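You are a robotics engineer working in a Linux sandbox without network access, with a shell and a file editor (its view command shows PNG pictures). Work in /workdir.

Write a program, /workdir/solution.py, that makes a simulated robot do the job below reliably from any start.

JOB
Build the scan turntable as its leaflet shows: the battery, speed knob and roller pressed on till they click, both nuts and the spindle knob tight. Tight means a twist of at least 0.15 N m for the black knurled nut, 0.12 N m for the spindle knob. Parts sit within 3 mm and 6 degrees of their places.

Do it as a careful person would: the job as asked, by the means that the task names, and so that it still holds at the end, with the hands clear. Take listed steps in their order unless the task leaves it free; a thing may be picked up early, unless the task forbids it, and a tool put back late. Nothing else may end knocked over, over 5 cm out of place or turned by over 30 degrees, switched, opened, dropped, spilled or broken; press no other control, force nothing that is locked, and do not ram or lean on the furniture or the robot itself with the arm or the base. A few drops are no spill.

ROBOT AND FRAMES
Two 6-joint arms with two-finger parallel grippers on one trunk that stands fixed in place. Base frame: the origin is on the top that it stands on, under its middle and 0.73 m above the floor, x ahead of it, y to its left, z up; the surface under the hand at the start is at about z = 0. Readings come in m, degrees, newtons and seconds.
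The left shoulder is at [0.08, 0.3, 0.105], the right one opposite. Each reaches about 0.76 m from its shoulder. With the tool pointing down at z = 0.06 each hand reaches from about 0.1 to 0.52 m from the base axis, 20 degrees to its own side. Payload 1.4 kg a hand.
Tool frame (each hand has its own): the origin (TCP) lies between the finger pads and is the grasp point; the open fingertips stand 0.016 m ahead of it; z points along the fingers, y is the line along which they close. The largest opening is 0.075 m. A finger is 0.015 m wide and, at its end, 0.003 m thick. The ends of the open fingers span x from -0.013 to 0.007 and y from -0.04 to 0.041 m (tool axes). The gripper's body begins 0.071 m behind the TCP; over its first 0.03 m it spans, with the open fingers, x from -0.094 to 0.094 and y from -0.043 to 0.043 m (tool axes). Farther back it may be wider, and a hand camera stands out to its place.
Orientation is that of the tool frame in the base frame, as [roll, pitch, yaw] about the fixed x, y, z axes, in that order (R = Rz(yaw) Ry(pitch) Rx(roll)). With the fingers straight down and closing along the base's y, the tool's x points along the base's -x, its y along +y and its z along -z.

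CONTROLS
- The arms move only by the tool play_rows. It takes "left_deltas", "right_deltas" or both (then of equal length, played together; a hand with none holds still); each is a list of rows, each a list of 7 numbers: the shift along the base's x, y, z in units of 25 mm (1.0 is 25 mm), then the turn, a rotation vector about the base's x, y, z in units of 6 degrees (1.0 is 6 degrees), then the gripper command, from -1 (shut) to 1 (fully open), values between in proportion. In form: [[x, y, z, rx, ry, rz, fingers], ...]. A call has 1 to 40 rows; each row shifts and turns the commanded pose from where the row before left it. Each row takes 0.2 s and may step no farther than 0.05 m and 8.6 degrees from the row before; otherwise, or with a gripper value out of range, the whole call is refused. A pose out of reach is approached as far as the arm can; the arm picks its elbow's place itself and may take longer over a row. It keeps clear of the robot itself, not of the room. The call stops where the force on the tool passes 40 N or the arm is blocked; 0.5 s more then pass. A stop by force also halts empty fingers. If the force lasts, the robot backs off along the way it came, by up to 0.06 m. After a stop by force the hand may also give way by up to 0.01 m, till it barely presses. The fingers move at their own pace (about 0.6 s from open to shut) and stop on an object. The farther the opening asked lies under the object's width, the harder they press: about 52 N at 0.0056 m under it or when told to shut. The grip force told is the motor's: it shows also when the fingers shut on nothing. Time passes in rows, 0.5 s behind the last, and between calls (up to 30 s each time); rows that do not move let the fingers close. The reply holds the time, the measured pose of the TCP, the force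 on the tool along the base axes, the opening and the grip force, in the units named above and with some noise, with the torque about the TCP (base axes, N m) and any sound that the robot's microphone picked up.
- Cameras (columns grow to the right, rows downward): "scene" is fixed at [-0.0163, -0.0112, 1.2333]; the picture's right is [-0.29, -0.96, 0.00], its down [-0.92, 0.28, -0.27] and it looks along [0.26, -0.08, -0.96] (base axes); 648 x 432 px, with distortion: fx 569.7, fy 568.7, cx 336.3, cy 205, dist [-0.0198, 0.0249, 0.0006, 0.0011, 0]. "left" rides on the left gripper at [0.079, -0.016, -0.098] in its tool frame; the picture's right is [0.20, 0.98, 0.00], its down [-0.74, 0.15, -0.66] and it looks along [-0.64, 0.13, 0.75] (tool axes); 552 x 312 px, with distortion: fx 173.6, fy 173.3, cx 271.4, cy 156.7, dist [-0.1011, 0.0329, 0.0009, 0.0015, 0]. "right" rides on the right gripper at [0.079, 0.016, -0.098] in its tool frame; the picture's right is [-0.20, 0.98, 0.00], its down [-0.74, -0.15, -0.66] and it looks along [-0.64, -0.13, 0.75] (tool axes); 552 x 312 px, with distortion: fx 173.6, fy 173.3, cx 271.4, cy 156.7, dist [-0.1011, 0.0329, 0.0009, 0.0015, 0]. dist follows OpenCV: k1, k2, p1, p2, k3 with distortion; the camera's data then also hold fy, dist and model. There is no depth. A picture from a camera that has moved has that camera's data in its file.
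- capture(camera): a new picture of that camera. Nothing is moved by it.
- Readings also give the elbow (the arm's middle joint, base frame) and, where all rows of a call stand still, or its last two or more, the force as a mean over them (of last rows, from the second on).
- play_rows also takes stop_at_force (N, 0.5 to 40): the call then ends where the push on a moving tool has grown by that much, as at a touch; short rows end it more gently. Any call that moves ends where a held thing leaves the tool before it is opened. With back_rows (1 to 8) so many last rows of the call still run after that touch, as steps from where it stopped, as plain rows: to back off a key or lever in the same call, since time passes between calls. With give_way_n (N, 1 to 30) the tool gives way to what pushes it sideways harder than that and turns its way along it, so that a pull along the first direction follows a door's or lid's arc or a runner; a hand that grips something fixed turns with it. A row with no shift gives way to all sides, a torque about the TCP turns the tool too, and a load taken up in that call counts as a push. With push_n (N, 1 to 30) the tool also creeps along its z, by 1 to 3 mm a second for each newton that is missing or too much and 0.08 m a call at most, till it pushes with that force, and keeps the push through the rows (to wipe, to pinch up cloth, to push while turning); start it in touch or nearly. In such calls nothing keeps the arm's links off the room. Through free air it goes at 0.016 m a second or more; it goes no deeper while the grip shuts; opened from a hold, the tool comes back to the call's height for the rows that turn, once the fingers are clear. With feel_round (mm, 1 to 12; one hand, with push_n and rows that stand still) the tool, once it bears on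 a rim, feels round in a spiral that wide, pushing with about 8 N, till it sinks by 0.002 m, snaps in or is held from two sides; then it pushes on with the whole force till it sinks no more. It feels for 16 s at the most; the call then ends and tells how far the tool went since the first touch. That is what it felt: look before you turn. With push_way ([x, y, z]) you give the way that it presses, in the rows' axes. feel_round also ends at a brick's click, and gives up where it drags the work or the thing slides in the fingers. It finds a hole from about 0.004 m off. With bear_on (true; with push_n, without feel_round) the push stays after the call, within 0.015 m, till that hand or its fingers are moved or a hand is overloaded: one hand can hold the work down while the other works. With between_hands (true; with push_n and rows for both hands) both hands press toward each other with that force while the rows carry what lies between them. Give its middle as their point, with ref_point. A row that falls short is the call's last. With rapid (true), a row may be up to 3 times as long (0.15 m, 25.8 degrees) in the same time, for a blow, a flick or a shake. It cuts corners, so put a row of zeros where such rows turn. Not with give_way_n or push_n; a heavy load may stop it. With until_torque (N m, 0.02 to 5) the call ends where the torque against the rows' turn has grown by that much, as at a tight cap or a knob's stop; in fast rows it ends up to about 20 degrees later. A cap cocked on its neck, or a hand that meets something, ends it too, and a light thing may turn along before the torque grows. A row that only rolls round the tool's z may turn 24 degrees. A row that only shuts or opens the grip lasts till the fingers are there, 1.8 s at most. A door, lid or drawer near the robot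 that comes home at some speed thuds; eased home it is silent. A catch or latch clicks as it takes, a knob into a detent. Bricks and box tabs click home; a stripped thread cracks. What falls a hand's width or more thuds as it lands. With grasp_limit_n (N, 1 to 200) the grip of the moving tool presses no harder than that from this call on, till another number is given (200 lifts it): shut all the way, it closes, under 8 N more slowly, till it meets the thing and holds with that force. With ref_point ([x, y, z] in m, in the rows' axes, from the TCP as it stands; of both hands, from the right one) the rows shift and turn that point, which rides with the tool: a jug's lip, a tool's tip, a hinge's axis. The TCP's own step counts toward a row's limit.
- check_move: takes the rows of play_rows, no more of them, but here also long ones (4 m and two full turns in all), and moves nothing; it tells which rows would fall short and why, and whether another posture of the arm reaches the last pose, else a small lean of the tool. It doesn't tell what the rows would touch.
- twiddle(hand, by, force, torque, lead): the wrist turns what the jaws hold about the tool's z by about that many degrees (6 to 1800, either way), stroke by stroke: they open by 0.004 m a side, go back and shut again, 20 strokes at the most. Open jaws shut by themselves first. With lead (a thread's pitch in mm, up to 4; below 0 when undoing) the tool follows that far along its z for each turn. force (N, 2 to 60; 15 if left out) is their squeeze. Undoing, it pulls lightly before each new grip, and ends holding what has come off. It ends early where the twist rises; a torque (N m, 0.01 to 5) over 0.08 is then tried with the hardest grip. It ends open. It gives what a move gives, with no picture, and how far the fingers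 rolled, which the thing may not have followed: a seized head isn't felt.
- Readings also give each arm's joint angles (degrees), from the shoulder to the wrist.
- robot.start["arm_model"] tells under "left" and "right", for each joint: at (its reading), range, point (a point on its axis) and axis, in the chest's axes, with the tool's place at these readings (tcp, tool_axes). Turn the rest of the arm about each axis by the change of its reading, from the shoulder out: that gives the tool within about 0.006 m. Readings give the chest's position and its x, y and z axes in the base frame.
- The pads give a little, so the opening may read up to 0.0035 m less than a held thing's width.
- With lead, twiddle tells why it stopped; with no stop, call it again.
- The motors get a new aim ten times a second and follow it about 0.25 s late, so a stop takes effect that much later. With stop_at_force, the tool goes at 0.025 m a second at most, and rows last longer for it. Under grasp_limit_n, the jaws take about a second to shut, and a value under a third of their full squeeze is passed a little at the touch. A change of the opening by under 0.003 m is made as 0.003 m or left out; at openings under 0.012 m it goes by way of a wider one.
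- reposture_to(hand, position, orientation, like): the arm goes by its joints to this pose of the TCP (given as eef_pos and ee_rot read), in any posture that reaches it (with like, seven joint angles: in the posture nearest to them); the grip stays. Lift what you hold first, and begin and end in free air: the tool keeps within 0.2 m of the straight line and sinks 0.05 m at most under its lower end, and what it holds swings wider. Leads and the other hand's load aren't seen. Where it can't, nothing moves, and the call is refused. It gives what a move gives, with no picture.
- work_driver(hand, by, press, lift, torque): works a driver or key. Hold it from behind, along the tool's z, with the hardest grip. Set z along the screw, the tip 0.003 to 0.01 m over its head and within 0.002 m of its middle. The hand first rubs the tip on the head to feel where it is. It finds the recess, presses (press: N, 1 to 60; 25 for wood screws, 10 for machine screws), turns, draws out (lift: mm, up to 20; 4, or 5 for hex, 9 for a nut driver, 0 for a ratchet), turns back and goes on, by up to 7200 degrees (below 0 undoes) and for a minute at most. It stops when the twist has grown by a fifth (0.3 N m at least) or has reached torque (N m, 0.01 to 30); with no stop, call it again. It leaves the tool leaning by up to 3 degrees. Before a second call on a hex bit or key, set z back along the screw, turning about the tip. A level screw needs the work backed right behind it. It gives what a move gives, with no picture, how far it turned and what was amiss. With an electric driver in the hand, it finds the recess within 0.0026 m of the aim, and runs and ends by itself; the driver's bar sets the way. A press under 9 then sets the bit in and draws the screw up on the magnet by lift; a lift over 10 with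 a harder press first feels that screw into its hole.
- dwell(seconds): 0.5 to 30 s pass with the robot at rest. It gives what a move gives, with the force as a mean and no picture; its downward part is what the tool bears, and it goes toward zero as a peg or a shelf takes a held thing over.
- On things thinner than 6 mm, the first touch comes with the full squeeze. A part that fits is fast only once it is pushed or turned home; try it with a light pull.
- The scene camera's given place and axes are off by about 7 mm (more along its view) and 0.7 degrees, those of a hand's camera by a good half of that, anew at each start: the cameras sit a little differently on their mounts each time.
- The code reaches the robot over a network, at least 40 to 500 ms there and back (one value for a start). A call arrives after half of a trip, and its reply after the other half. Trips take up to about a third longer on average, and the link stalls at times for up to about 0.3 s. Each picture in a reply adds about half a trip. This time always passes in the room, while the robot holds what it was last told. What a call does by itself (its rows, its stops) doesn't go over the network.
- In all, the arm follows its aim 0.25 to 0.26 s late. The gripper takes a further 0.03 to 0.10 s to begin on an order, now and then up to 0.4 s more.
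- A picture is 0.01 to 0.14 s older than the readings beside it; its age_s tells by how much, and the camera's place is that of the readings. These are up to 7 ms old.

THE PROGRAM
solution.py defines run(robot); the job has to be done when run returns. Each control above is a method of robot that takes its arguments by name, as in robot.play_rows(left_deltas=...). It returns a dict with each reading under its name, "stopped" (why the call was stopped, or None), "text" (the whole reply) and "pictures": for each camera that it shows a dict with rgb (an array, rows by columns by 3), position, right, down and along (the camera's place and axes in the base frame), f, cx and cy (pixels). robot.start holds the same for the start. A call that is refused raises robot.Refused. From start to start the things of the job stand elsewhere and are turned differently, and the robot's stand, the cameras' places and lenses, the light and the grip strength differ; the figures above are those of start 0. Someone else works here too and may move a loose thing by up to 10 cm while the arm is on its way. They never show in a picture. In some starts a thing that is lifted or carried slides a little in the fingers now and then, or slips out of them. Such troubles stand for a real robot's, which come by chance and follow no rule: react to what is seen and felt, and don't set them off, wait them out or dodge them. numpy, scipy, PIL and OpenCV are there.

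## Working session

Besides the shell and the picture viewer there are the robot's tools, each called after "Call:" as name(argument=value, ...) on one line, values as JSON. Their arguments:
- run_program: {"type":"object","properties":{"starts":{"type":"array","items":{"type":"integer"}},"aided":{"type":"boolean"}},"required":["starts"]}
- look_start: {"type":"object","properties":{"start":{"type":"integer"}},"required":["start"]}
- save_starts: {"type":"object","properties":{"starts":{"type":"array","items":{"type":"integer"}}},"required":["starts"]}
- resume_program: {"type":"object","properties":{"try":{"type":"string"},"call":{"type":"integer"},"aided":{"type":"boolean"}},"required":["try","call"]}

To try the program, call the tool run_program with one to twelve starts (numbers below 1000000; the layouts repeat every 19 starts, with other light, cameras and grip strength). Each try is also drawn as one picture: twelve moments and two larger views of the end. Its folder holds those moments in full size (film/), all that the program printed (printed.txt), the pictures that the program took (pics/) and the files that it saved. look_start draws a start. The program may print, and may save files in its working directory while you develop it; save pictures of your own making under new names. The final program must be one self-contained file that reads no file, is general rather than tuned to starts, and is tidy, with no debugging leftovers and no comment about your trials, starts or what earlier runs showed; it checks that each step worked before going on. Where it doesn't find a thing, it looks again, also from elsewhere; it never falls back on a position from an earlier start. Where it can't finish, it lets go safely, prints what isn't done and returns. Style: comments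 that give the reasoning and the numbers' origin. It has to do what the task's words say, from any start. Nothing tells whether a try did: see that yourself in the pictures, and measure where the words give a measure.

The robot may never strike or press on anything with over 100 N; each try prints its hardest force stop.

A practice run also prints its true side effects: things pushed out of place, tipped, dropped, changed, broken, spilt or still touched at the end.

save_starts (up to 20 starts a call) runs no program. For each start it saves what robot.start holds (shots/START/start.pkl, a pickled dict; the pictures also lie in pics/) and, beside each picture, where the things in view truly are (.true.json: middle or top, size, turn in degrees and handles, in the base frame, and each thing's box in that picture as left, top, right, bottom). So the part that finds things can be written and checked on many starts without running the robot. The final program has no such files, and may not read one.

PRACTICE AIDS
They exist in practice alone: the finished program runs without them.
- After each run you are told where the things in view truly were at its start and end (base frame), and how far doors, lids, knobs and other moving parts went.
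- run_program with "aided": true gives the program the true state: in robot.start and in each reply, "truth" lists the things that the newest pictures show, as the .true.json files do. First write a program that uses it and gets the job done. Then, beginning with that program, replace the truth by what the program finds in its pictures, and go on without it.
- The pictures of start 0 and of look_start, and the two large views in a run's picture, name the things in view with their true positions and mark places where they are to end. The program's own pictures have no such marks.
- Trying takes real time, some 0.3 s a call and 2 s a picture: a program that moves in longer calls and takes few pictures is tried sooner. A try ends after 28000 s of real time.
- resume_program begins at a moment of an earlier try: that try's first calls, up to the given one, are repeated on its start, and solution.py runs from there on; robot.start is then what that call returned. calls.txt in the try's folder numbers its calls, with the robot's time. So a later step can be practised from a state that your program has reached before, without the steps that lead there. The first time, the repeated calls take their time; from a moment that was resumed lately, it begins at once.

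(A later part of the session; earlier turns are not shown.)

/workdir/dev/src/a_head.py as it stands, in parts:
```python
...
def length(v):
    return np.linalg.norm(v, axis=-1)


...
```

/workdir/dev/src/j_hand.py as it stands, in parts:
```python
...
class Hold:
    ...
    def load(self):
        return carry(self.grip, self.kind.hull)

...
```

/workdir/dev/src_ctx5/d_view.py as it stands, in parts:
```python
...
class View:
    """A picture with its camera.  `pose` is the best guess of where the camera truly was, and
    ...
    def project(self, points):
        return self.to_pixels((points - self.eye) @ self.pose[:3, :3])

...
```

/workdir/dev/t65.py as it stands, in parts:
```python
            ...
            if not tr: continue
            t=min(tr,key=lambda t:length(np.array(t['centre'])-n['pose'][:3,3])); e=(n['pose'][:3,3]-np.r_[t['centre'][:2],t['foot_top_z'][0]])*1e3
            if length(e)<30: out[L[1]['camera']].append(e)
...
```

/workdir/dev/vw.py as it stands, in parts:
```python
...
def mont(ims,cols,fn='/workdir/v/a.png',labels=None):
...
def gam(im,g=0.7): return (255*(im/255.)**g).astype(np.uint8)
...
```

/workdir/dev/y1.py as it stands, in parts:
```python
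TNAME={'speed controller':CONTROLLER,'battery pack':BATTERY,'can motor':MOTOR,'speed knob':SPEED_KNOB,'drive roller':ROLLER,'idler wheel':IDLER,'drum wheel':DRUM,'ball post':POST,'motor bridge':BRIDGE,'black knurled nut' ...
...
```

View /workdir/v/a.png

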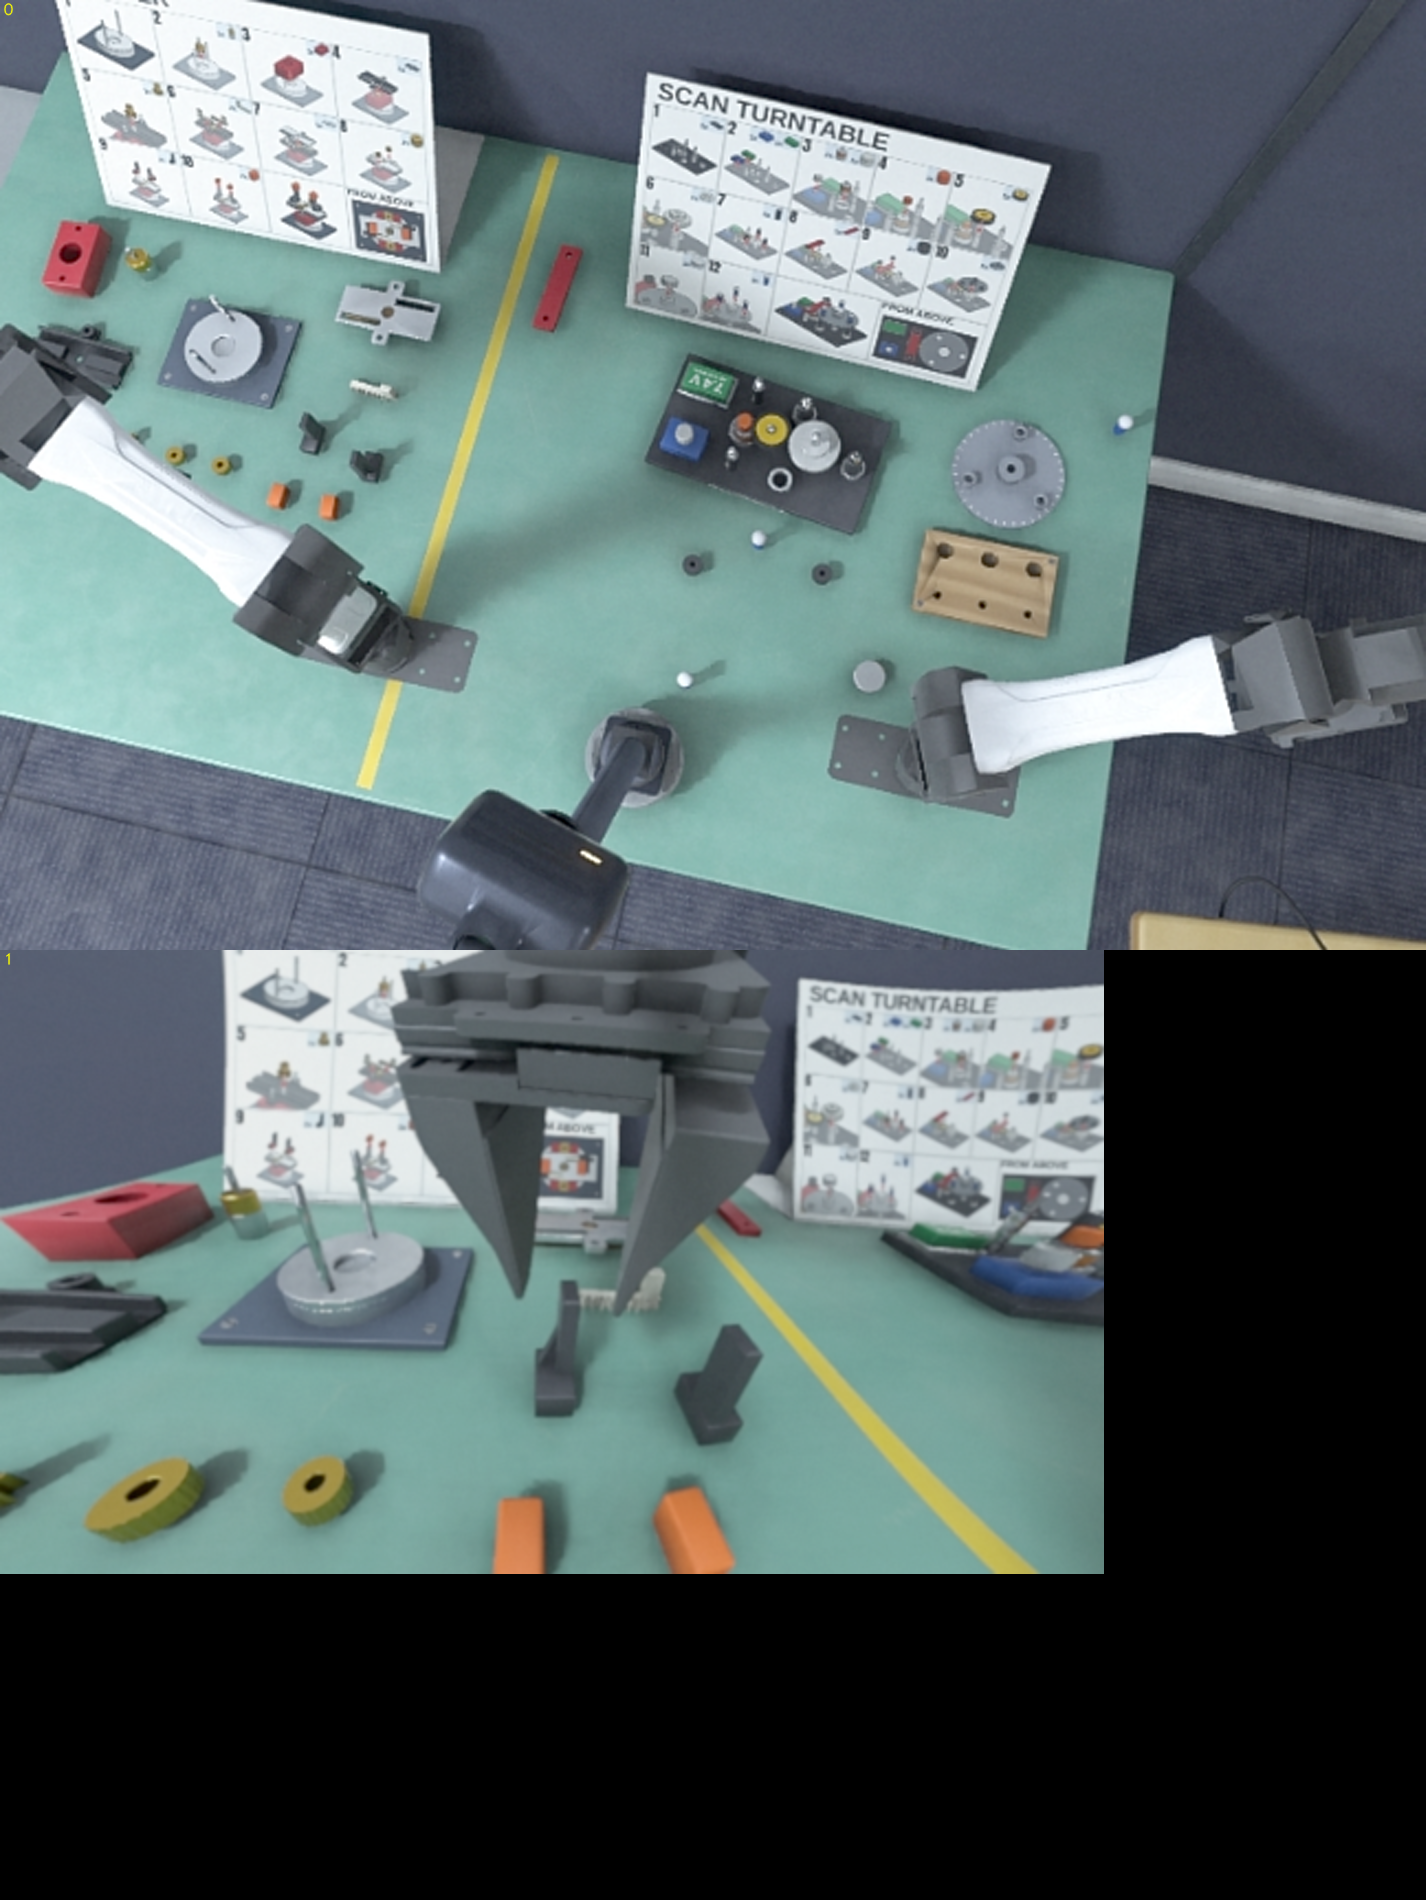

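```bash
cd /workdir/dev; python - <<'EOF'
from lib import *
exec(open('y1.py').readline())
import collections
names=collections.Counter()
for s in range(19):
    T=[]
    for S in (s,)+tuple(k for k in range(100,119) if k%19==s):
        for f in sorted(_g.glob(f'/workdir/shots/{S}/pics/*.true.json')):
            T+=[t for t in json.load(open(f))['things'] if not any(length(np.subtract(t['centre'],u['centre']))<.004 for u in T)]
    b=[t for t in T if 'base' in t['name']][0]; ours=[t for t in T if t['name'] in TNAME]
    names.update(t['name'] for t in T if t['name'] not in TNAME)
    dy=sorted((round(t['centre'][1]-b['centre'][1],3),t['centre'][0],t['name'][-5:]) for t in ours)
    print(s,b['centre'][:2],b['yaw'],len(ours),dy[:1],dy[-2:],'x',min(t['centre'][0] for t in ours),max(t['centre'][0] for t in ours),[(t['name'],t['tilt'],t['foot_top_z']) for t in ours if t['tilt']>3 or t['foot_top_z'][0]>.002])
print(names)
EOF
cat src/e_scan.py
```

```text
# ---------------------------------------------------------------------------
# Finding things: each kind is drawn into the picture, to see where it explains the colours.
# ---------------------------------------------------------------------------

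# A tone is log brightness, log red over green, and log blue over green, all counted from the
# mat's, so that exposure and colour cast drop out.  These are the measured tones of upper faces.
TONES = {'white': (0.5, 0.31, 0.1), 'chrome': (0.2, 0.3, 0.1), 'metal': (0.05, 0.28, 0.11), 'grey': (-0.25, 0.28, 0.17),
         'dark': (-0.6, 0.24, 0.12), 'black': (-0.75, 0.23, 0.13), 'hole': (-1, 0.25, 0.12),
         'blue': (-0.22, -0.05, 0.62), 'green': (-0.25, -0.38, -0.28), 'print': (0.15, 0.08, -0.05),
         'yellow': (-0.05, 0.5, -1.1), 'orange': (-0.15, 0.98, -0.41), 'copper': (-0.1, 0.75, -0.25),
         'red': (-0.38, 1.41, 0.23), 'wood': (0.05, 0.57, -0.25), 'mirror': (0.28, 0.14, 0.07)}
SHADE = np.array([-0.4, -0.1, -0.05])  # What a side face differs by.
TONE_WEIGHTS = np.float32([1, 2.5, 2.5])  # Brightness varies 2.5 times as much as hue does.


def grown(mask, pixels):
    return cv2.dilate(mask.astype(np.uint8), cv2.getStructuringElement(cv2.MORPH_ELLIPSE, (2 * pixels + 1,) * 2)) > 0


class Sighting(Thing):
    """`gain` is how much of the picture's difference from bare mat the thing explains;
    `quality`, up to 1, how fully it does so, and how clear of other things it stands.  `worth`
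    is how far it is believed, and `doubt` the covariance of its pose once its edges were fitted."""

    def __init__(self, shape, place, gain=0.0, quality=0.5):
        super().__init__(shape, place)
        self.gain, self.quality, self.worth, self.doubt = gain, quality, quality, None


class Scan:
    """The tones of a view, but for the pixels that the `known` convex pieces cover."""
    BORDER = 4

    def __init__(self, view, known=()):
        self.view = view = copy.copy(view)
        view.blind = view.blind.copy()
        for piece in known:
            view.blank(piece, 1)
        self.open = (view.blind == 0).astype(np.float32)
        tones = np.log(view.rgb + 12) @ np.float32([[1 / 3, 1, 0], [1 / 3, -1, -1], [1 / 3, 0, 1]])
        green = (tones[..., 1] < -0.15) & (np.abs(tones[..., 2] + 0.13) < 0.15)
        self.tones = tones - np.median(tones[green], 0) if green.any() else tones
        # Shadows only darken the mat; glare brightens it and washes out its colour.
        light, red, blue = cv2.split(cv2.GaussianBlur(self.tones, (0, 0), 0.8))
        self.mat = self.open * ((np.abs(blue) < 0.11) & (red > -0.17) & (light > -0.7)
                                & (red < np.interp(light, [-0.7, 0, 0.4], [0.06, 0.11, 0.23])))
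        pure = self.open * ~grown(self.mat == 0, 1)
        self.backdrop = (cv2.GaussianBlur(self.tones * pure[..., None], (0, 0), 6)
                         / (cv2.GaussianBlur(pure, (0, 0), 6)[..., None] + 0.01))
        self.excess = (self.tones - self.backdrop) * TONE_WEIGHTS * self.open[..., None]

    def draw(self, shape, place):
        """A patch with the thing's tones times their cover, the cover, and the patch's corner."""
        faces = []
        for solid, piece in zip(shape.solids, Thing(shape, place).pieces):
            # Of a ball, or of a solid that does not stand level, most of what shows faces up.
            level, tone = abs(place[2, 2]) > 0.9 and not isinstance(solid, Ball), np.array(TONES[solid.colour])
            top = [(piece[piece[:, 2] > piece[:, 2].max() - MM], tone)]
            faces.append([(piece, tone + SHADE * level)] + top * int(level))
        faces = sum(sorted(faces, key=lambda solid: -length(solid[0][0].mean(0) - self.view.eye)), [])
        faces += [(carry(place, points), TONES[colour]) for points, colour in shape.patches if place[2, 2] > 0.9]
        pixels = self.view.project(np.vstack([points for points, _ in faces]))
        low = np.floor(pixels.min(0)).astype(int) - self.BORDER
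        size = np.minimum(np.ceil(pixels.max(0)).astype(int) + self.BORDER + 1 - low, self.view.size)
        fine = 3 if size.max() < 50 else 1
        patch = np.zeros((*size[::-1] * fine, 4), np.float32)
        outlines = np.split(((pixels - low + 0.5) * fine).astype(np.int32), np.cumsum([len(points) for points, _ in faces]))
        for outline, (_, tone) in zip(outlines, faces):
            cv2.fillConvexPoly(patch, cv2.convexHull(outline), (*tone, 1))
        patch = cv2.GaussianBlur(cv2.resize(patch, size, interpolation=cv2.INTER_AREA), (0, 0), 0.7)
        return patch[..., :3], patch[..., 3], low

    @staticmethod
    def window(image, low, high):
        """Part of an image; it is zero beyond the image's edges."""
        return cv2.warpAffine(image, np.float32([[1, 0, -low[0]], [0, 1, -low[1]]]), high - low, flags=cv2.INTER_NEAREST)

    def is_bare(self, thing, share=0.65):
        """Whether the picture shows the mat where this thing would be."""
        _, cover, low = self.draw(thing.shape, thing.pose)
        return (self.window(self.mat, low, low + cover.shape[::-1]) * cover).sum() > share * cover.sum()

    def match(self, shape, place, reach, count=1):
        """The best sightings of a thing within `reach` pixels of this place."""
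        tones, cover, low = self.draw(shape, place)
        high = low + cover.shape[::-1]
        excess, visible, mat = (self.window(image, low - reach, high + reach) for image in (self.excess, self.open, self.mat))
        expected = (tones - cover[..., None] * self.window(self.backdrop, low, high).mean((0, 1))) * TONE_WEIGHTS
        power, body = (expected * expected).sum(2), cover > 0.1
        rim = grown(body, 3) & ~grown(body, 1)
        total = lambda image, kernel: cv2.matchTemplate(image, kernel.astype(np.float32), cv2.TM_CCORR)
        gain = 2 * total(excess, expected) - total(visible, power)
        quality = (gain / np.maximum(total((excess * excess).sum(2), body), 0.6 * power.sum() + 1e-3)
                   * np.minimum(1, total(mat, rim) / np.maximum(0.85 * total(visible, rim), 0.5 * rim.sum() + 1)))
        score = np.maximum(gain, 0) * quality
        rows, columns = np.nonzero(score == cv2.dilate(score, np.ones((7, 7))))
        best = np.argsort(-quality[rows, columns])[:count]
        middle = carry(place, shape.middle[None])
        moved = self.view.on_plane(self.view.project(middle) + np.c_[columns[best], rows[best]] - reach, middle[0, 2])
        return [Sighting(shape, shifted(place, shift), gain[at], quality[at])
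                for shift, at in zip(moved - middle, zip(rows[best], columns[best]))]

    def search(self, shape, postures, wanted, tile=64, least=0.45):
        """Sightings of a shape in any of these postures, wherever `wanted` holds for its middle.
        Within a tile of the picture a thing looks much the same, wherever it is."""
        found = []
        for corner in itertools.product(*(range(0, size, tile) for size in self.view.size)):
            corners = corner + tile * np.array([[0.5, 0.5], [0, 0], [0, 1], [1, 0], [1, 1]])
            spots = self.view.on_plane(corners, carry(postures[0], shape.middle[None])[0, 2])
            if wanted(spots).any() and self.window(self.open - self.mat, *corners[1::3].astype(int)).sum() > 8:
                for posture in postures:
                    for seen in self.match(shape, shifted(posture, spots[0] * [1, 1, 0]), tile // 2 + 2, 3):
                        if seen.quality > least - 0.2 and wanted(seen.pose[:3, 3]):
                            found += self.match(shape, seen.pose, 3)
        return [seen for seen in found if seen.quality > least]

    def strangers(self, things):
        """Blocks over the patches that are neither mat, nor the yellow line, nor one of these things.
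        Larger patches than the platter's are floor or wall."""
        labels = ndimage.label(ndimage.binary_opening((self.open > self.mat) & (self.tones[..., 2] > -0.4), np.ones((3, 3))))[0]
        for thing in things:
            pixels = np.clip(self.view.project(np.vstack(thing.pieces)), 0, self.view.size - 1).astype(int)
            labels[np.isin(labels, labels[pixels[:, 1], pixels[:, 0]])] = 0
        patches = [np.argwhere(labels == label)[:, ::-1] for label in np.unique(labels)[1:]]
        return [self.view.on_plane(pixels, 10 * MM) + 15 * MM * UP for pixels in patches if 20 < len(pixels) < 4000]


def overlap(a, b):
    """Whether two things on the table would take up the same room."""
    ends = [np.vstack(thing.pieces)[:, :2].astype(np.float32) / MM for thing in (a, b)]
    return cv2.intersectConvexConvex(*map(cv2.convexHull, ends))[0] > 20


def likeliest(sightings):
    """The best sightings that can all be true at once."""
    kept = []
    for seen in sorted(sightings, key=lambda seen: -seen.gain * seen.quality):
        if not any(overlap(seen, other) for other in kept):
            kept.append(seen)
    return keptTraceback (most recent call last):
  File "<stdin>", line 8, in <module>
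NameError: name '_g' is not defined
```

```bash
cd /workdir/dev; cat > t77.py <<'EOF'
from lib import *
import glob
exec(open('y1.py').readline())
import collections
names=collections.Counter()
for s in range(19):
    T=[]
    for S in (s,)+tuple(k for k in range(100,119) if k%19==s):
        for f in sorted(glob.glob(f'/workdir/shots/{S}/pics/*.true.json')):
            if S==s: T+=[t for t in json.load(open(f))['things'] if not any(length(np.subtract(t['centre'],u['centre']))<.004 for u in T)]
    b=[t for t in T if 'base' in t['name']][0]; ours=[t for t in T if t['name'] in TNAME]
    names.update(t['name'] for t in T if t['name'] not in TNAME)
    dy=sorted((round(t['centre'][1]-b['centre'][1],3),t['centre'][0],t['name'][-5:]) for t in ours)
    print(s,b['centre'][:2],b['yaw'],len(ours),dy[:1],dy[-2:],'x',min(t['centre'][0] for t in ours),max(t['centre'][0] for t in ours),[(t['name'],t['tilt'],t['foot_top_z']) for t in ours if t['tilt']>3 or t['foot_top_z'][0]>.002])
print(names)
EOF
python t77.py; cat src/b_shapes.py
```

```text
0 [0.411, -0.223] -89.0 15 [(-0.377, 0.371, ' post')] [(0.303, 0.357, 'oller'), (0.323, 0.482, ' pack')] x 0.095 0.51 []
1 [0.4, -0.063] -93.0 15 [(-0.343, 0.259, ' post')] [(0.345, 0.271, 'motor'), (0.384, 0.495, 'wheel')] x 0.152 0.521 []
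2 [0.407, -0.095] -90.0 15 [(-0.213, 0.446, 'atter')] [(0.313, 0.636, ' pack'), (0.322, 0.336, 'oller')] x 0.142 0.636 []
3 [0.355, -0.084] -92.0 15 [(-0.369, 0.265, 'r peg')] [(0.301, 0.187, 'wheel'), (0.357, 0.456, 'ridge')] x 0.102 0.456 []
4 [0.407, -0.045] -90.0 15 [(-0.349, 0.466, 'r peg')] [(0.336, 0.297, 'oller'), (0.337, 0.438, ' pack')] x 0.139 0.586 []
5 [0.407, -0.045] -90.0 15 [(-0.369, 0.381, 'r peg')] [(0.344, 0.47, 'wheel'), (0.371, 0.324, ' pack')] x 0.111 0.562 []
6 [0.403, 0.0] 88.0 15 [(-0.338, 0.315, 'r peg')] [(0.339, 0.333, ' knob'), (0.404, 0.441, 'oller')] x 0.097 0.554 []
7 [0.407, -0.059] -74.0 15 [(-0.359, 0.402, ' post')] [(0.312, 0.563, 'wheel'), (0.363, 0.299, 'ridge')] x 0.148 0.563 []
8 [0.44, -0.065] -90.0 15 [(-0.389, 0.269, ' post')] [(0.329, 0.481, 'wheel'), (0.369, 0.303, 'motor')] x 0.128 0.481 []
9 [0.403, 0.002] -85.0 15 [(-0.394, 0.407, ' post')] [(0.258, 0.386, 'wheel'), (0.259, 0.243, 'ridge')] x 0.139 0.554 []
10 [0.407, -0.095] -90.0 15 [(-0.304, 0.521, 'atter')] [(0.311, 0.263, 'd nut'), (0.398, 0.507, 'ridge')] x 0.09 0.613 []
11 [0.407, -0.045] -90.0 15 [(-0.364, 0.314, ' post')] [(0.363, 0.522, 'wheel'), (0.371, 0.391, 'wheel')] x 0.103 0.522 []
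12 [0.396, -0.008] -88.0 15 [(-0.347, 0.331, 'r peg')] [(0.35, 0.271, 'ridge'), (0.416, 0.398, 'wheel')] x 0.157 0.488 []
13 [0.375, -0.063] -98.0 15 [(-0.389, 0.478, 'r peg')] [(0.285, 0.511, 'ridge'), (0.297, 0.2, 'wheel')] x 0.089 0.511 []
14 [0.407, -0.045] -90.0 15 [(-0.362, 0.332, ' post')] [(0.287, 0.385, 'ridge'), (0.323, 0.521, 'oller')] x 0.137 0.601 [('marker peg', 62, [0.001, 0.042])]
15 [0.407, -0.245] -90.0 15 [(-0.28, 0.547, ' post')] [(0.286, 0.605, 'wheel'), (0.345, 0.271, 'wheel')] x 0.141 0.605 []
16 [0.439, -0.145] -94.0 15 [(-0.365, 0.359, 'r peg')] [(0.3, 0.514, 'ridge'), (0.323, 0.416, 'wheel')] x 0.114 0.514 []
17 [0.411, -0.149] -90.0 15 [(-0.299, 0.228, ' post')] [(0.319, 0.404, 'ridge'), (0.353, 0.537, ' pack')] x 0.139 0.537 []
18 [0.401, -0.058] -94.0 15 [(-0.338, 0.319, 'r peg')] [(0.355, 0.316, 'wheel'), (0.367, 0.516, 'ridge')] x 0.124 0.516 []
Counter({'turntable base': 19})


# ---------------------------------------------------------------------------
# Shapes.  A thing's frame has its origin in the middle of its foot, z up.
# Solids are given in mm.  An edge's sign tells which side of it is brighter
# (+1 outside, -1 inside, 0 either).
# ---------------------------------------------------------------------------

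def circle_edge(x, y, radius, z, sign, pitch):
    angle = np.linspace(0, 2 * np.pi, max(8, 4 * round(np.pi / 2 * radius / pitch)), endpoint=False)
    c, s, zero = np.cos(angle), np.sin(angle), 0 * angle
    return np.c_[x + radius * c, y + radius * s, zero + z, -s, c, zero, zero + sign]


def line_edge(start, end, sign, pitch):
    """Rows of point, direction and sign along a straight edge."""
    start, run = np.array(start), np.subtract(end, start)
    count = max(1, round(length(run) / pitch))
    share = (np.arange(count)[:, None] + 0.5) / count
    return np.c_[start + share * run, np.tile(np.r_[unit(run), sign], (count, 1))]


def slab_span(start, run, low, high):
    """Where along rays they enter and leave the space between two parallel planes."""
    a, b = (low - start) / run, (high - start) / run
    return np.minimum(a, b), np.maximum(a, b)


SKIN = 0.4 * MM  # Solids are shrunk by this for sight lines, so that they don't hide their own edges.


class Cylinder:
    def __init__(self, radius, low, high, colour, at=(0, 0), sign=0):
        self.radius, self.low, self.high = radius * MM, low * MM, high * MM
        self.at, self.colour, self.sign = np.array(at) * MM, colour, sign

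    def hides(self, points, run):
        enter, leave = slab_span(points[:, 2], run[:, 2], self.low + SKIN, self.high - SKIN)
        enter, leave = np.maximum(enter, 0), np.minimum(leave, 1)
        off, flat = points[:, :2] - self.at, run[:, :2]
        nearest = np.clip(-(off * flat).sum(1) / (flat * flat).sum(1), enter, leave)
        return (enter < leave) & (length(off + nearest[:, None] * flat) < self.radius - SKIN)

    def edges(self, eye, pitch):
        out = [circle_edge(*self.at, self.radius, self.high, self.sign, pitch),
               circle_edge(*self.at, self.radius, self.low, 0, pitch)]
        way = eye[:2] - self.at
        half = np.arccos(min(1, self.radius / length(way)))
        for angle in np.arctan2(way[1], way[0]) + np.array([-half, half]):
            foot = self.at + self.radius * np.array([np.cos(angle), np.sin(angle)])
            out.append(line_edge([*foot, self.low], [*foot, self.high], 0, pitch))
        return out

    def surface(self, pitch):
        levels = np.linspace(self.low, self.high, 2 + int((self.high - self.low) / (3 * pitch)))
        return np.vstack([circle_edge(*self.at, self.radius, z, 0, pitch)[:, :3] for z in levels])


class Box:
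    def __init__(self, size, low, high, colour, sign=0):
        self.low_corner, self.high_corner = np.r_[-np.array(size) / 2, low] * MM, np.r_[np.array(size) / 2, high] * MM
        self.colour, self.sign = colour, sign

    def hides(self, points, run):
        enter, leave = slab_span(points, run, self.low_corner + SKIN, self.high_corner - SKIN)
        return np.maximum(enter.max(1), 0) < np.minimum(leave.min(1), 1)

    def edges(self, eye, pitch):
        """With a sign, only the outline is given: between its own faces the contrast is poor."""
        (x0, y0, z0), (x1, y1, z1) = self.low_corner, self.high_corner
        corners = np.array([[x0, y0], [x1, y0], [x1, y1], [x0, y1]])
        out = []
        for a, b in zip(corners, np.roll(corners, -1, 0)):
            facing = (eye[:2] - a) @ [b[1] - a[1], a[0] - b[0]] > 0
            if facing:
                out.append(line_edge([*a, z0], [*b, z0], self.sign, pitch))
            if not (facing and self.sign):
                out.append(line_edge([*a, z1], [*b, z1], self.sign, pitch))
            out.append(line_edge([*a, z0], [*a, z1], 0, pitch))
        return out

    def surface(self, pitch):
        axes = [np.linspace(a, b, 2 + int((b - a) / (2 * pitch))) for a, b in zip(self.low_corner, self.high_corner)]
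        grid = np.stack(np.meshgrid(*axes, indexing='ij'), -1)
        return np.vstack([side.reshape(-1, 3) for side in (grid[0], grid[-1], grid[:, 0], grid[:, -1])])


class Ball:
    def __init__(self, radius, z, colour):
        self.radius, self.middle, self.colour = radius * MM, z * MM * UP, colour

    def hides(self, points, run):
        off = points - self.middle
        nearest = np.clip(-(off * run).sum(1) / (run * run).sum(1), 0, 1)
        return length(off + nearest[:, None] * run) < self.radius - SKIN

    def edges(self, eye, pitch):
        way = unit(eye - self.middle)
        across = unit(np.cross(UP + 1e-6, way))
        axes = np.array([across, np.cross(way, across), way])
        rim = circle_edge(0, 0, self.radius, 0, 0, pitch)
        return [np.c_[rim[:, :3] @ axes + self.middle, rim[:, 3:6] @ axes, rim[:, 6]]]

    def surface(self, pitch):
        angles = np.arange(pitch / 2, np.pi * self.radius, pitch) / self.radius
        return np.vstack([circle_edge(0, 0, self.radius * np.sin(a), self.radius * np.cos(a), 0, pitch)[:, :3]
                          for a in angles]) + self.middle


class Shape:
    """Solids, and the edges of holes and rims on their tops: rings (x, y, radius, z, sign) and
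    frames (x, y, length, width, z, sign).  `patches` are flat solids that only lend their colour."""

    def __init__(self, solids, rings=(), frames=(), patches=(), pitch=1.5):
        self.solids, self.pitch = solids, pitch * MM
        holes = [Cylinder(radius, z, z, 'hole', (x, y)) for x, y, radius, z, sign in rings if sign > 0]
        self.patches = [(patch.surface(4 * MM), patch.colour) for patch in [*patches, *holes]]
        self.marks = [circle_edge(*np.multiply(ring[:4], MM), ring[4], self.pitch) for ring in rings]
        for x, y, a, b, z, sign in frames:
            corners = (np.array([[-a, -b, 0], [a, -b, 0], [a, b, 0], [-a, b, 0]]) / 2 + [x, y, z]) * MM
            self.marks += [line_edge(p, q, sign, self.pitch) for p, q in zip(corners, np.roll(corners, -1, 0))]
        self.pieces = [solid.surface(4 * MM) for solid in solids]  # Points on each solid's sides.
        self.hull = np.vstack(self.pieces)
        self.height = self.hull[:, 2].max()
        self.radius = length(self.hull[:, :2]).max()
        self.middle = UP * self.height / 2

    def hides(self, points, eye):
        run = eye - points
        run = np.where(np.abs(run) < 1e-9, 1e-9, run)
        return np.any([solid.hides(points, run) for solid in self.solids], 0)

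    def edges(self, eye):
        """The edge points that can be seen from `eye`.  A side that mirrors its surroundings shows none."""
        plain = [solid for solid in self.solids if solid.colour != 'mirror']
        rows = np.vstack(self.marks + [edge for solid in plain for edge in solid.edges(eye, self.pitch)])
        return rows[~self.hides(rows[:, :3], eye)]


class Thing:
    """A shape that stands somewhere."""

    def __init__(self, shape, place):
        self.shape, self.pose = shape, place

    @property
    def pieces(self):
        return [carry(self.pose, piece) for piece in self.shape.pieces]

    def hides(self, points, eye):
        back = inverse(self.pose)
        return self.shape.hides(carry(back, points), carry(back, eye[None])[0])

    def edges(self, eye):
        rows = self.shape.edges(carry(inverse(self.pose), eye[None])[0])
        return np.c_[carry(self.pose, rows[:, :3]), rows[:, 3:6] @ self.pose[:3, :3].T, rows[:, 6]]


class Assembly:
    """Several things that are seen as one shape."""

    def __init__(self, things):
        self.things = list(things)

    @property
    def pieces(self):
        return [piece for thing in self.things for piece in thing.pieces]

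    def hides(self, points, eye):
        return np.any([thing.hides(points, eye) for thing in self.things], 0)

    def edges(self, eye):
        rows = np.vstack([thing.edges(eye) for thing in self.things])
        return rows[~self.hides(rows[:, :3], eye)]
```

```bash
cd /workdir/dev; python - <<'EOF'
from lib import *
import glob
tiles=[]
for S in (14,109):
    st=pickle.load(open(f'/workdir/shots/{S}/start.pkl','rb'))
    for cam in ('scene','right'):
        f=glob.glob(f'/workdir/shots/{S}/pics/*{cam}.true.json')[0]
        for t in json.load(open(f))['things']:
            if t['tilt']>3:
                print(S,cam,t); v=View(st['pictures'][cam]); u=v.project(np.array([t['centre']]))[0].astype(int); h=45
                im=cv2.copyMakeBorder(gam(v.rgb.astype(np.uint8)),h,h,h,h,0)[u[1]:u[1]+2*h,u[0]:u[0]+2*h]
                tiles.append(cv2.resize(im,None,fx=5,fy=5,interpolation=cv2.INTER_CUBIC))
mont(tiles,4)
EOF
cat src/d_view.py
```

```text
14 scene {'name': 'marker peg', 'centre': [0.336, -0.273, 0.022], 'size': [0.016, 0.016, 0.044], 'yaw': 27.0, 'tilt': 62, 'foot_top_z': [0.001, 0.042], 'box': [427, 194, 443, 205]}
14 right {'name': 'marker peg', 'centre': [0.336, -0.273, 0.022], 'size': [0.016, 0.016, 0.044], 'yaw': 27.0, 'tilt': 62, 'foot_top_z': [0.001, 0.042], 'box': [258, 10, 286, 54]}
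109 scene {'name': 'marker peg', 'centre': [0.336, -0.273, 0.022], 'size': [0.016, 0.016, 0.044], 'yaw': 27.0, 'tilt': 62, 'foot_top_z': [0.001, 0.042], 'box': [416, 126, 424, 141]}
109 right {'name': 'marker peg', 'centre': [0.336, -0.273, 0.022], 'size': [0.016, 0.016, 0.044], 'yaw': 27.0, 'tilt': 62, 'foot_top_z': [0.001, 0.042], 'box': [261, 17, 290, 58]}


# ---------------------------------------------------------------------------
# Pictures, and fitting a shape's edges to one.
# ---------------------------------------------------------------------------

def sample(image, pixels):
    """Interpolated values of an image at an array of (column, row)."""
    grid = pixels.reshape(-1, pixels.shape[-2], 2).astype(np.float32)
    out = cv2.remap(image, grid, None, cv2.INTER_CUBIC, borderMode=cv2.BORDER_REPLICATE)
    return out.reshape(pixels.shape[:-1] + image.shape[2:])


class View:
    """A picture with its camera.  `pose` is the best guess of where the camera truly was, and
    `blind` marks the pixels in which the robot is in the way."""

    def __init__(self, picture):
        self.rgb = np.asarray(picture['rgb'], np.float32)
        left, _, right = np.linalg.svd(np.array([picture[k] for k in ('right', 'down', 'along')], float).T)
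        self.told = self.pose = pose(picture['position'], left @ right)
        self.focus = np.array([picture['f'], picture.get('fy', picture['f'])])
        self.centre = np.array([picture['cx'], picture['cy']])
        self.dist = np.array(picture.get('dist', np.zeros(5)), float)
        self.size = np.array(self.rgb.shape[1::-1])
        self.blind = np.zeros(self.rgb.shape[:2], np.uint8)
        self.arm = self.joints = None  # Of a hand's camera.

    @property
    def eye(self):
        return self.pose[:3, 3]

    def to_pixels(self, local):
        """Pixels of points in the camera's frame (OpenCV's lens model)."""
        x, y = (local[..., i] / np.maximum(local[..., 2], MM) for i in (0, 1))
        k1, k2, p1, p2, k3 = self.dist
        r2 = np.minimum(x * x + y * y, 4)  # Beyond the picture's corners the polynomial means nothing.
        gain = 1 + r2 * (k1 + r2 * (k2 + r2 * k3))
        bent = [x * gain + 2 * p1 * x * y + p2 * (r2 + 2 * x * x), y * gain + p1 * (r2 + 2 * y * y) + 2 * p2 * x * y]
        return np.stack(bent, -1) * self.focus + self.centre

    def project(self, points):
        return self.to_pixels((points - self.eye) @ self.pose[:3, :3])

    def on_plane(self, pixels, z=0.0):
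        """Where the pixels' sight lines meet a level plane (far away, if they don't)."""
        pixels = np.asarray(pixels, float)
        matrix = np.array([[self.focus[0], 0, self.centre[0]], [0, self.focus[1], self.centre[1]], [0, 0, 1]])
        flat = cv2.undistortPointsIter(pixels.reshape(-1, 1, 2), matrix, self.dist, None, None, (3, 20, 1e-6))
        rays = np.c_[flat[:, 0], np.ones(len(flat))] @ self.pose[:3, :3].T
        points = self.eye + rays * ((z - self.eye[2]) / np.minimum(rays[:, 2:], -1e-3))
        return points.reshape(pixels.shape[:-1] + (3,))

    def shows(self, pixels, border=3):
        inside = ((pixels >= border) & (pixels < self.size - 1 - border)).all(-1)
        whole = np.clip(pixels + 0.5, 0, self.size - 1).astype(int)
        return inside & (self.blind[whole[..., 1], whole[..., 0]] == 0)

    def blank(self, points, margin):
        """Marks the convex hull of these points, widened by `margin` pixels, as blind."""
        local = (points - self.eye) @ self.pose[:3, :3]
        pixels = self.to_pixels(local[local[:, 2] > 10 * MM])
        if len(pixels) > 2:
            hull = cv2.convexHull(np.clip(pixels, -5000, 5000).round().astype(np.int32))
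            cv2.fillConvexPoly(self.blind, hull, 1)
            cv2.polylines(self.blind, [hull], True, 1, 2 * margin)

    def edge_marks(self, shape, place, others=()):
        """The shape's edge points that show here: world points, their pixels, the edges' normals
        in the picture (pointing outward where the edge has a sign), and the signs."""
        rows = Thing(shape, place).edges(self.eye)
        points, ways = rows[:, :3], rows[:, 3:6]
        pixels = self.project(points)
        seen = self.shows(pixels)
        for other in others:
            seen[seen] = ~other.hides(points[seen], self.eye)
        points, pixels, ways = points[seen], pixels[seen], ways[seen]
        along = unit(self.project(points + 0.1 * MM * ways) - pixels)
        return points, pixels, along[:, ::-1] * [-1, 1], rows[seen, 6]

    def edge_profiles(self, pixels, normals, signs, reach):
        """Strength of the colour step across each mark, at offsets of up to `reach` pixels, and
        the local brightness, against which a step is weighed."""
        offsets = np.arange(-reach - 1, reach + 1.1, 0.5)
        line = pixels[:, None] + offsets[:, None] * normals[:, None]
        along = (normals[:, ::-1] * [-1, 1])[:, None]
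        colours = sum(sample(self.rgb, line + k * along) for k in (-1, 0, 1)) / 3
        step = (colours[:, 4:] - colours[:, :-4]) / 2
        strength = np.where(signs[:, None] == 0, np.sqrt((step * step).mean(2)),
                            np.maximum(signs[:, None] * step.mean(2), 0))
        return offsets[2:-2], strength, colours[:, 2:-2].mean(2) + 40

    def nearest_edges(self, pixels, normals, signs, reach):
        """For each mark the offset of the likeliest edge, and a weight from 0 to 1 for its clarity."""
        offsets, strength, level = self.edge_profiles(pixels, normals, signs, reach)
        before, here, after = strength[:, :-2], strength[:, 1:-1], strength[:, 2:]
        contrast = np.where((here >= before) & (here > after), here / level[:, 1:-1], 0)
        best = np.argmax(np.sqrt(contrast) * np.exp(-(offsets[1:-1] / reach) ** 2), 1)
        before, here, after, contrast = (a[np.arange(len(best)), best] for a in (before, here, after, contrast))
        vertex = 0.5 * (before - after) / np.minimum(before - 2 * here + after, -1e-6)
        # The grain of the pictures alone gives contrasts of about 0.015.
        return offsets[best + 1] + 0.5 * np.clip(vertex, -1, 1), np.clip((contrast - 0.015) / 0.05, 0, 1)

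    def pixel_rates(self, points, normals):
        """Pixels that each mark moves along its normal for a metre of shift in x, y and z."""
        moved = self.project(points + 0.01 * MM * np.eye(3)[:, None]) - self.project(points)
        return (moved * normals).sum(2).T / (0.01 * MM)


class Fit:
    """Pose of a shape as one view shows it.  `doubt` is the covariance of the guess (of a step
    about the shape's origin).  Gives `pose`, `info` (inverse covariance from the picture alone),
    `count` (edge points in view) and `match` (the share of them that lie on an edge)."""

    def __init__(self, view, shape, guess, doubt, others=(), reaches=(4, 3, 2, 2), start=None):
        self.pose, self.doubt = guess if start is None else start, doubt
        self.info, self.count, self.match = np.zeros((6, 6)), 0, 0.0
        prior = np.linalg.inv(doubt)
        for reach in reaches:
            points, pixels, normals, signs = view.edge_marks(shape, self.pose, others)
            self.count = len(points)
            if self.count < 10:
                self.match = 0.0
                return
            offsets, clarity = view.nearest_edges(pixels, normals, signs, reach)
            rates = view.pixel_rates(points, normals)
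            rates = np.c_[rates, np.cross(points - self.pose[:3, 3], rates)]
            # Neighbouring marks share their errors: all together count like 60 of 0.35 pixels each.
            worth = clarity * np.where(signs == 0, 0.6, 1) / (0.35 ** 2 * max(2, self.count / 60))
            away, step = gap(self.pose, guess), np.zeros(6)
            for scale in reach * np.array([1, 0.5, 0.33, 0.25, 0.25]):
                weights = worth / (1 + ((offsets - rates @ step) / scale) ** 2)
                self.info = rates.T @ (weights[:, None] * rates)
                step = np.linalg.solve(self.info + prior, rates.T @ (weights * offsets) - prior @ away)
            self.pose = nudged(self.pose, step)
            self.match = np.mean(np.minimum(2 * clarity, 1) * (np.abs(offsets - rates @ step) < 0.9))
        self.doubt = np.linalg.inv(self.info + prior)


def edge_scores(view, shape, guess, places, others=(), blur=1.0):
    """How well the shape's edges lie on the picture's, for each of a stack of poses near a guess."""
    points, _, normals, signs = view.edge_marks(shape, guess, others)
    if len(points) < 10:
        return np.zeros(len(places))
    soft = np.log(cv2.GaussianBlur(view.rgb, (0, 0), blur) + 40)
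    slopes = [cv2.Sobel(soft, -1, 1 - k, k) * (view.blind == 0)[..., None].astype(np.float32) / 8 for k in (0, 1)]
    keep = slice(None, None, 1 + len(points) // 400)
    points, normals, signs = carry(inverse(guess), points[keep]), normals[keep].astype(np.float32), signs[keep]
    scores = []
    for batch in np.array_split(places, 1 + len(places) // 500):
        pixels = view.project(carry(batch, points)).astype(np.float32)
        step = sum(cv2.remap(slopes[k], pixels, None, cv2.INTER_LINEAR) * normals[:, k, None] for k in (0, 1))
        value = np.where(signs == 0, 0.6 * np.sqrt((step * step).mean(2)), signs * step.mean(2))
        scores.append(np.clip(value * (1 + blur) / 0.12, -0.5, 1).mean(1))
    return np.concatenate(scores)


def search_fit(view, shape, guess, doubt, others=()):
    """A Fit from a guess that may be many pixels off: poses are drawn at random from the doubt,
    and then again more narrowly around the best of them."""
    draw = lambda count: RANDOM.multivariate_normal(np.zeros(6), doubt, count)
    rough = view.project(nudged(guess, draw(50))[:, :3, 3]).std(0).max()
    steps, width = 1.2 * draw(int(np.clip(12 * rough ** 2, 300, 5000))), min(0.5, 3 / rough)
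    for blur, kept in (1.8, 24), (1.4, 12), (1.0, 3):
        steps = steps[np.argsort(-edge_scores(view, shape, guess, nudged(guess, steps), others, blur))[:kept]]
        if kept > 3:
            steps, width = np.vstack([steps, steps.repeat(40, 0) + width * draw(40 * kept)]), width * 0.6
    return max((Fit(view, shape, guess, doubt, others, start=nudged(guess, step)) for step in steps),
               key=lambda fit: fit.match)
```

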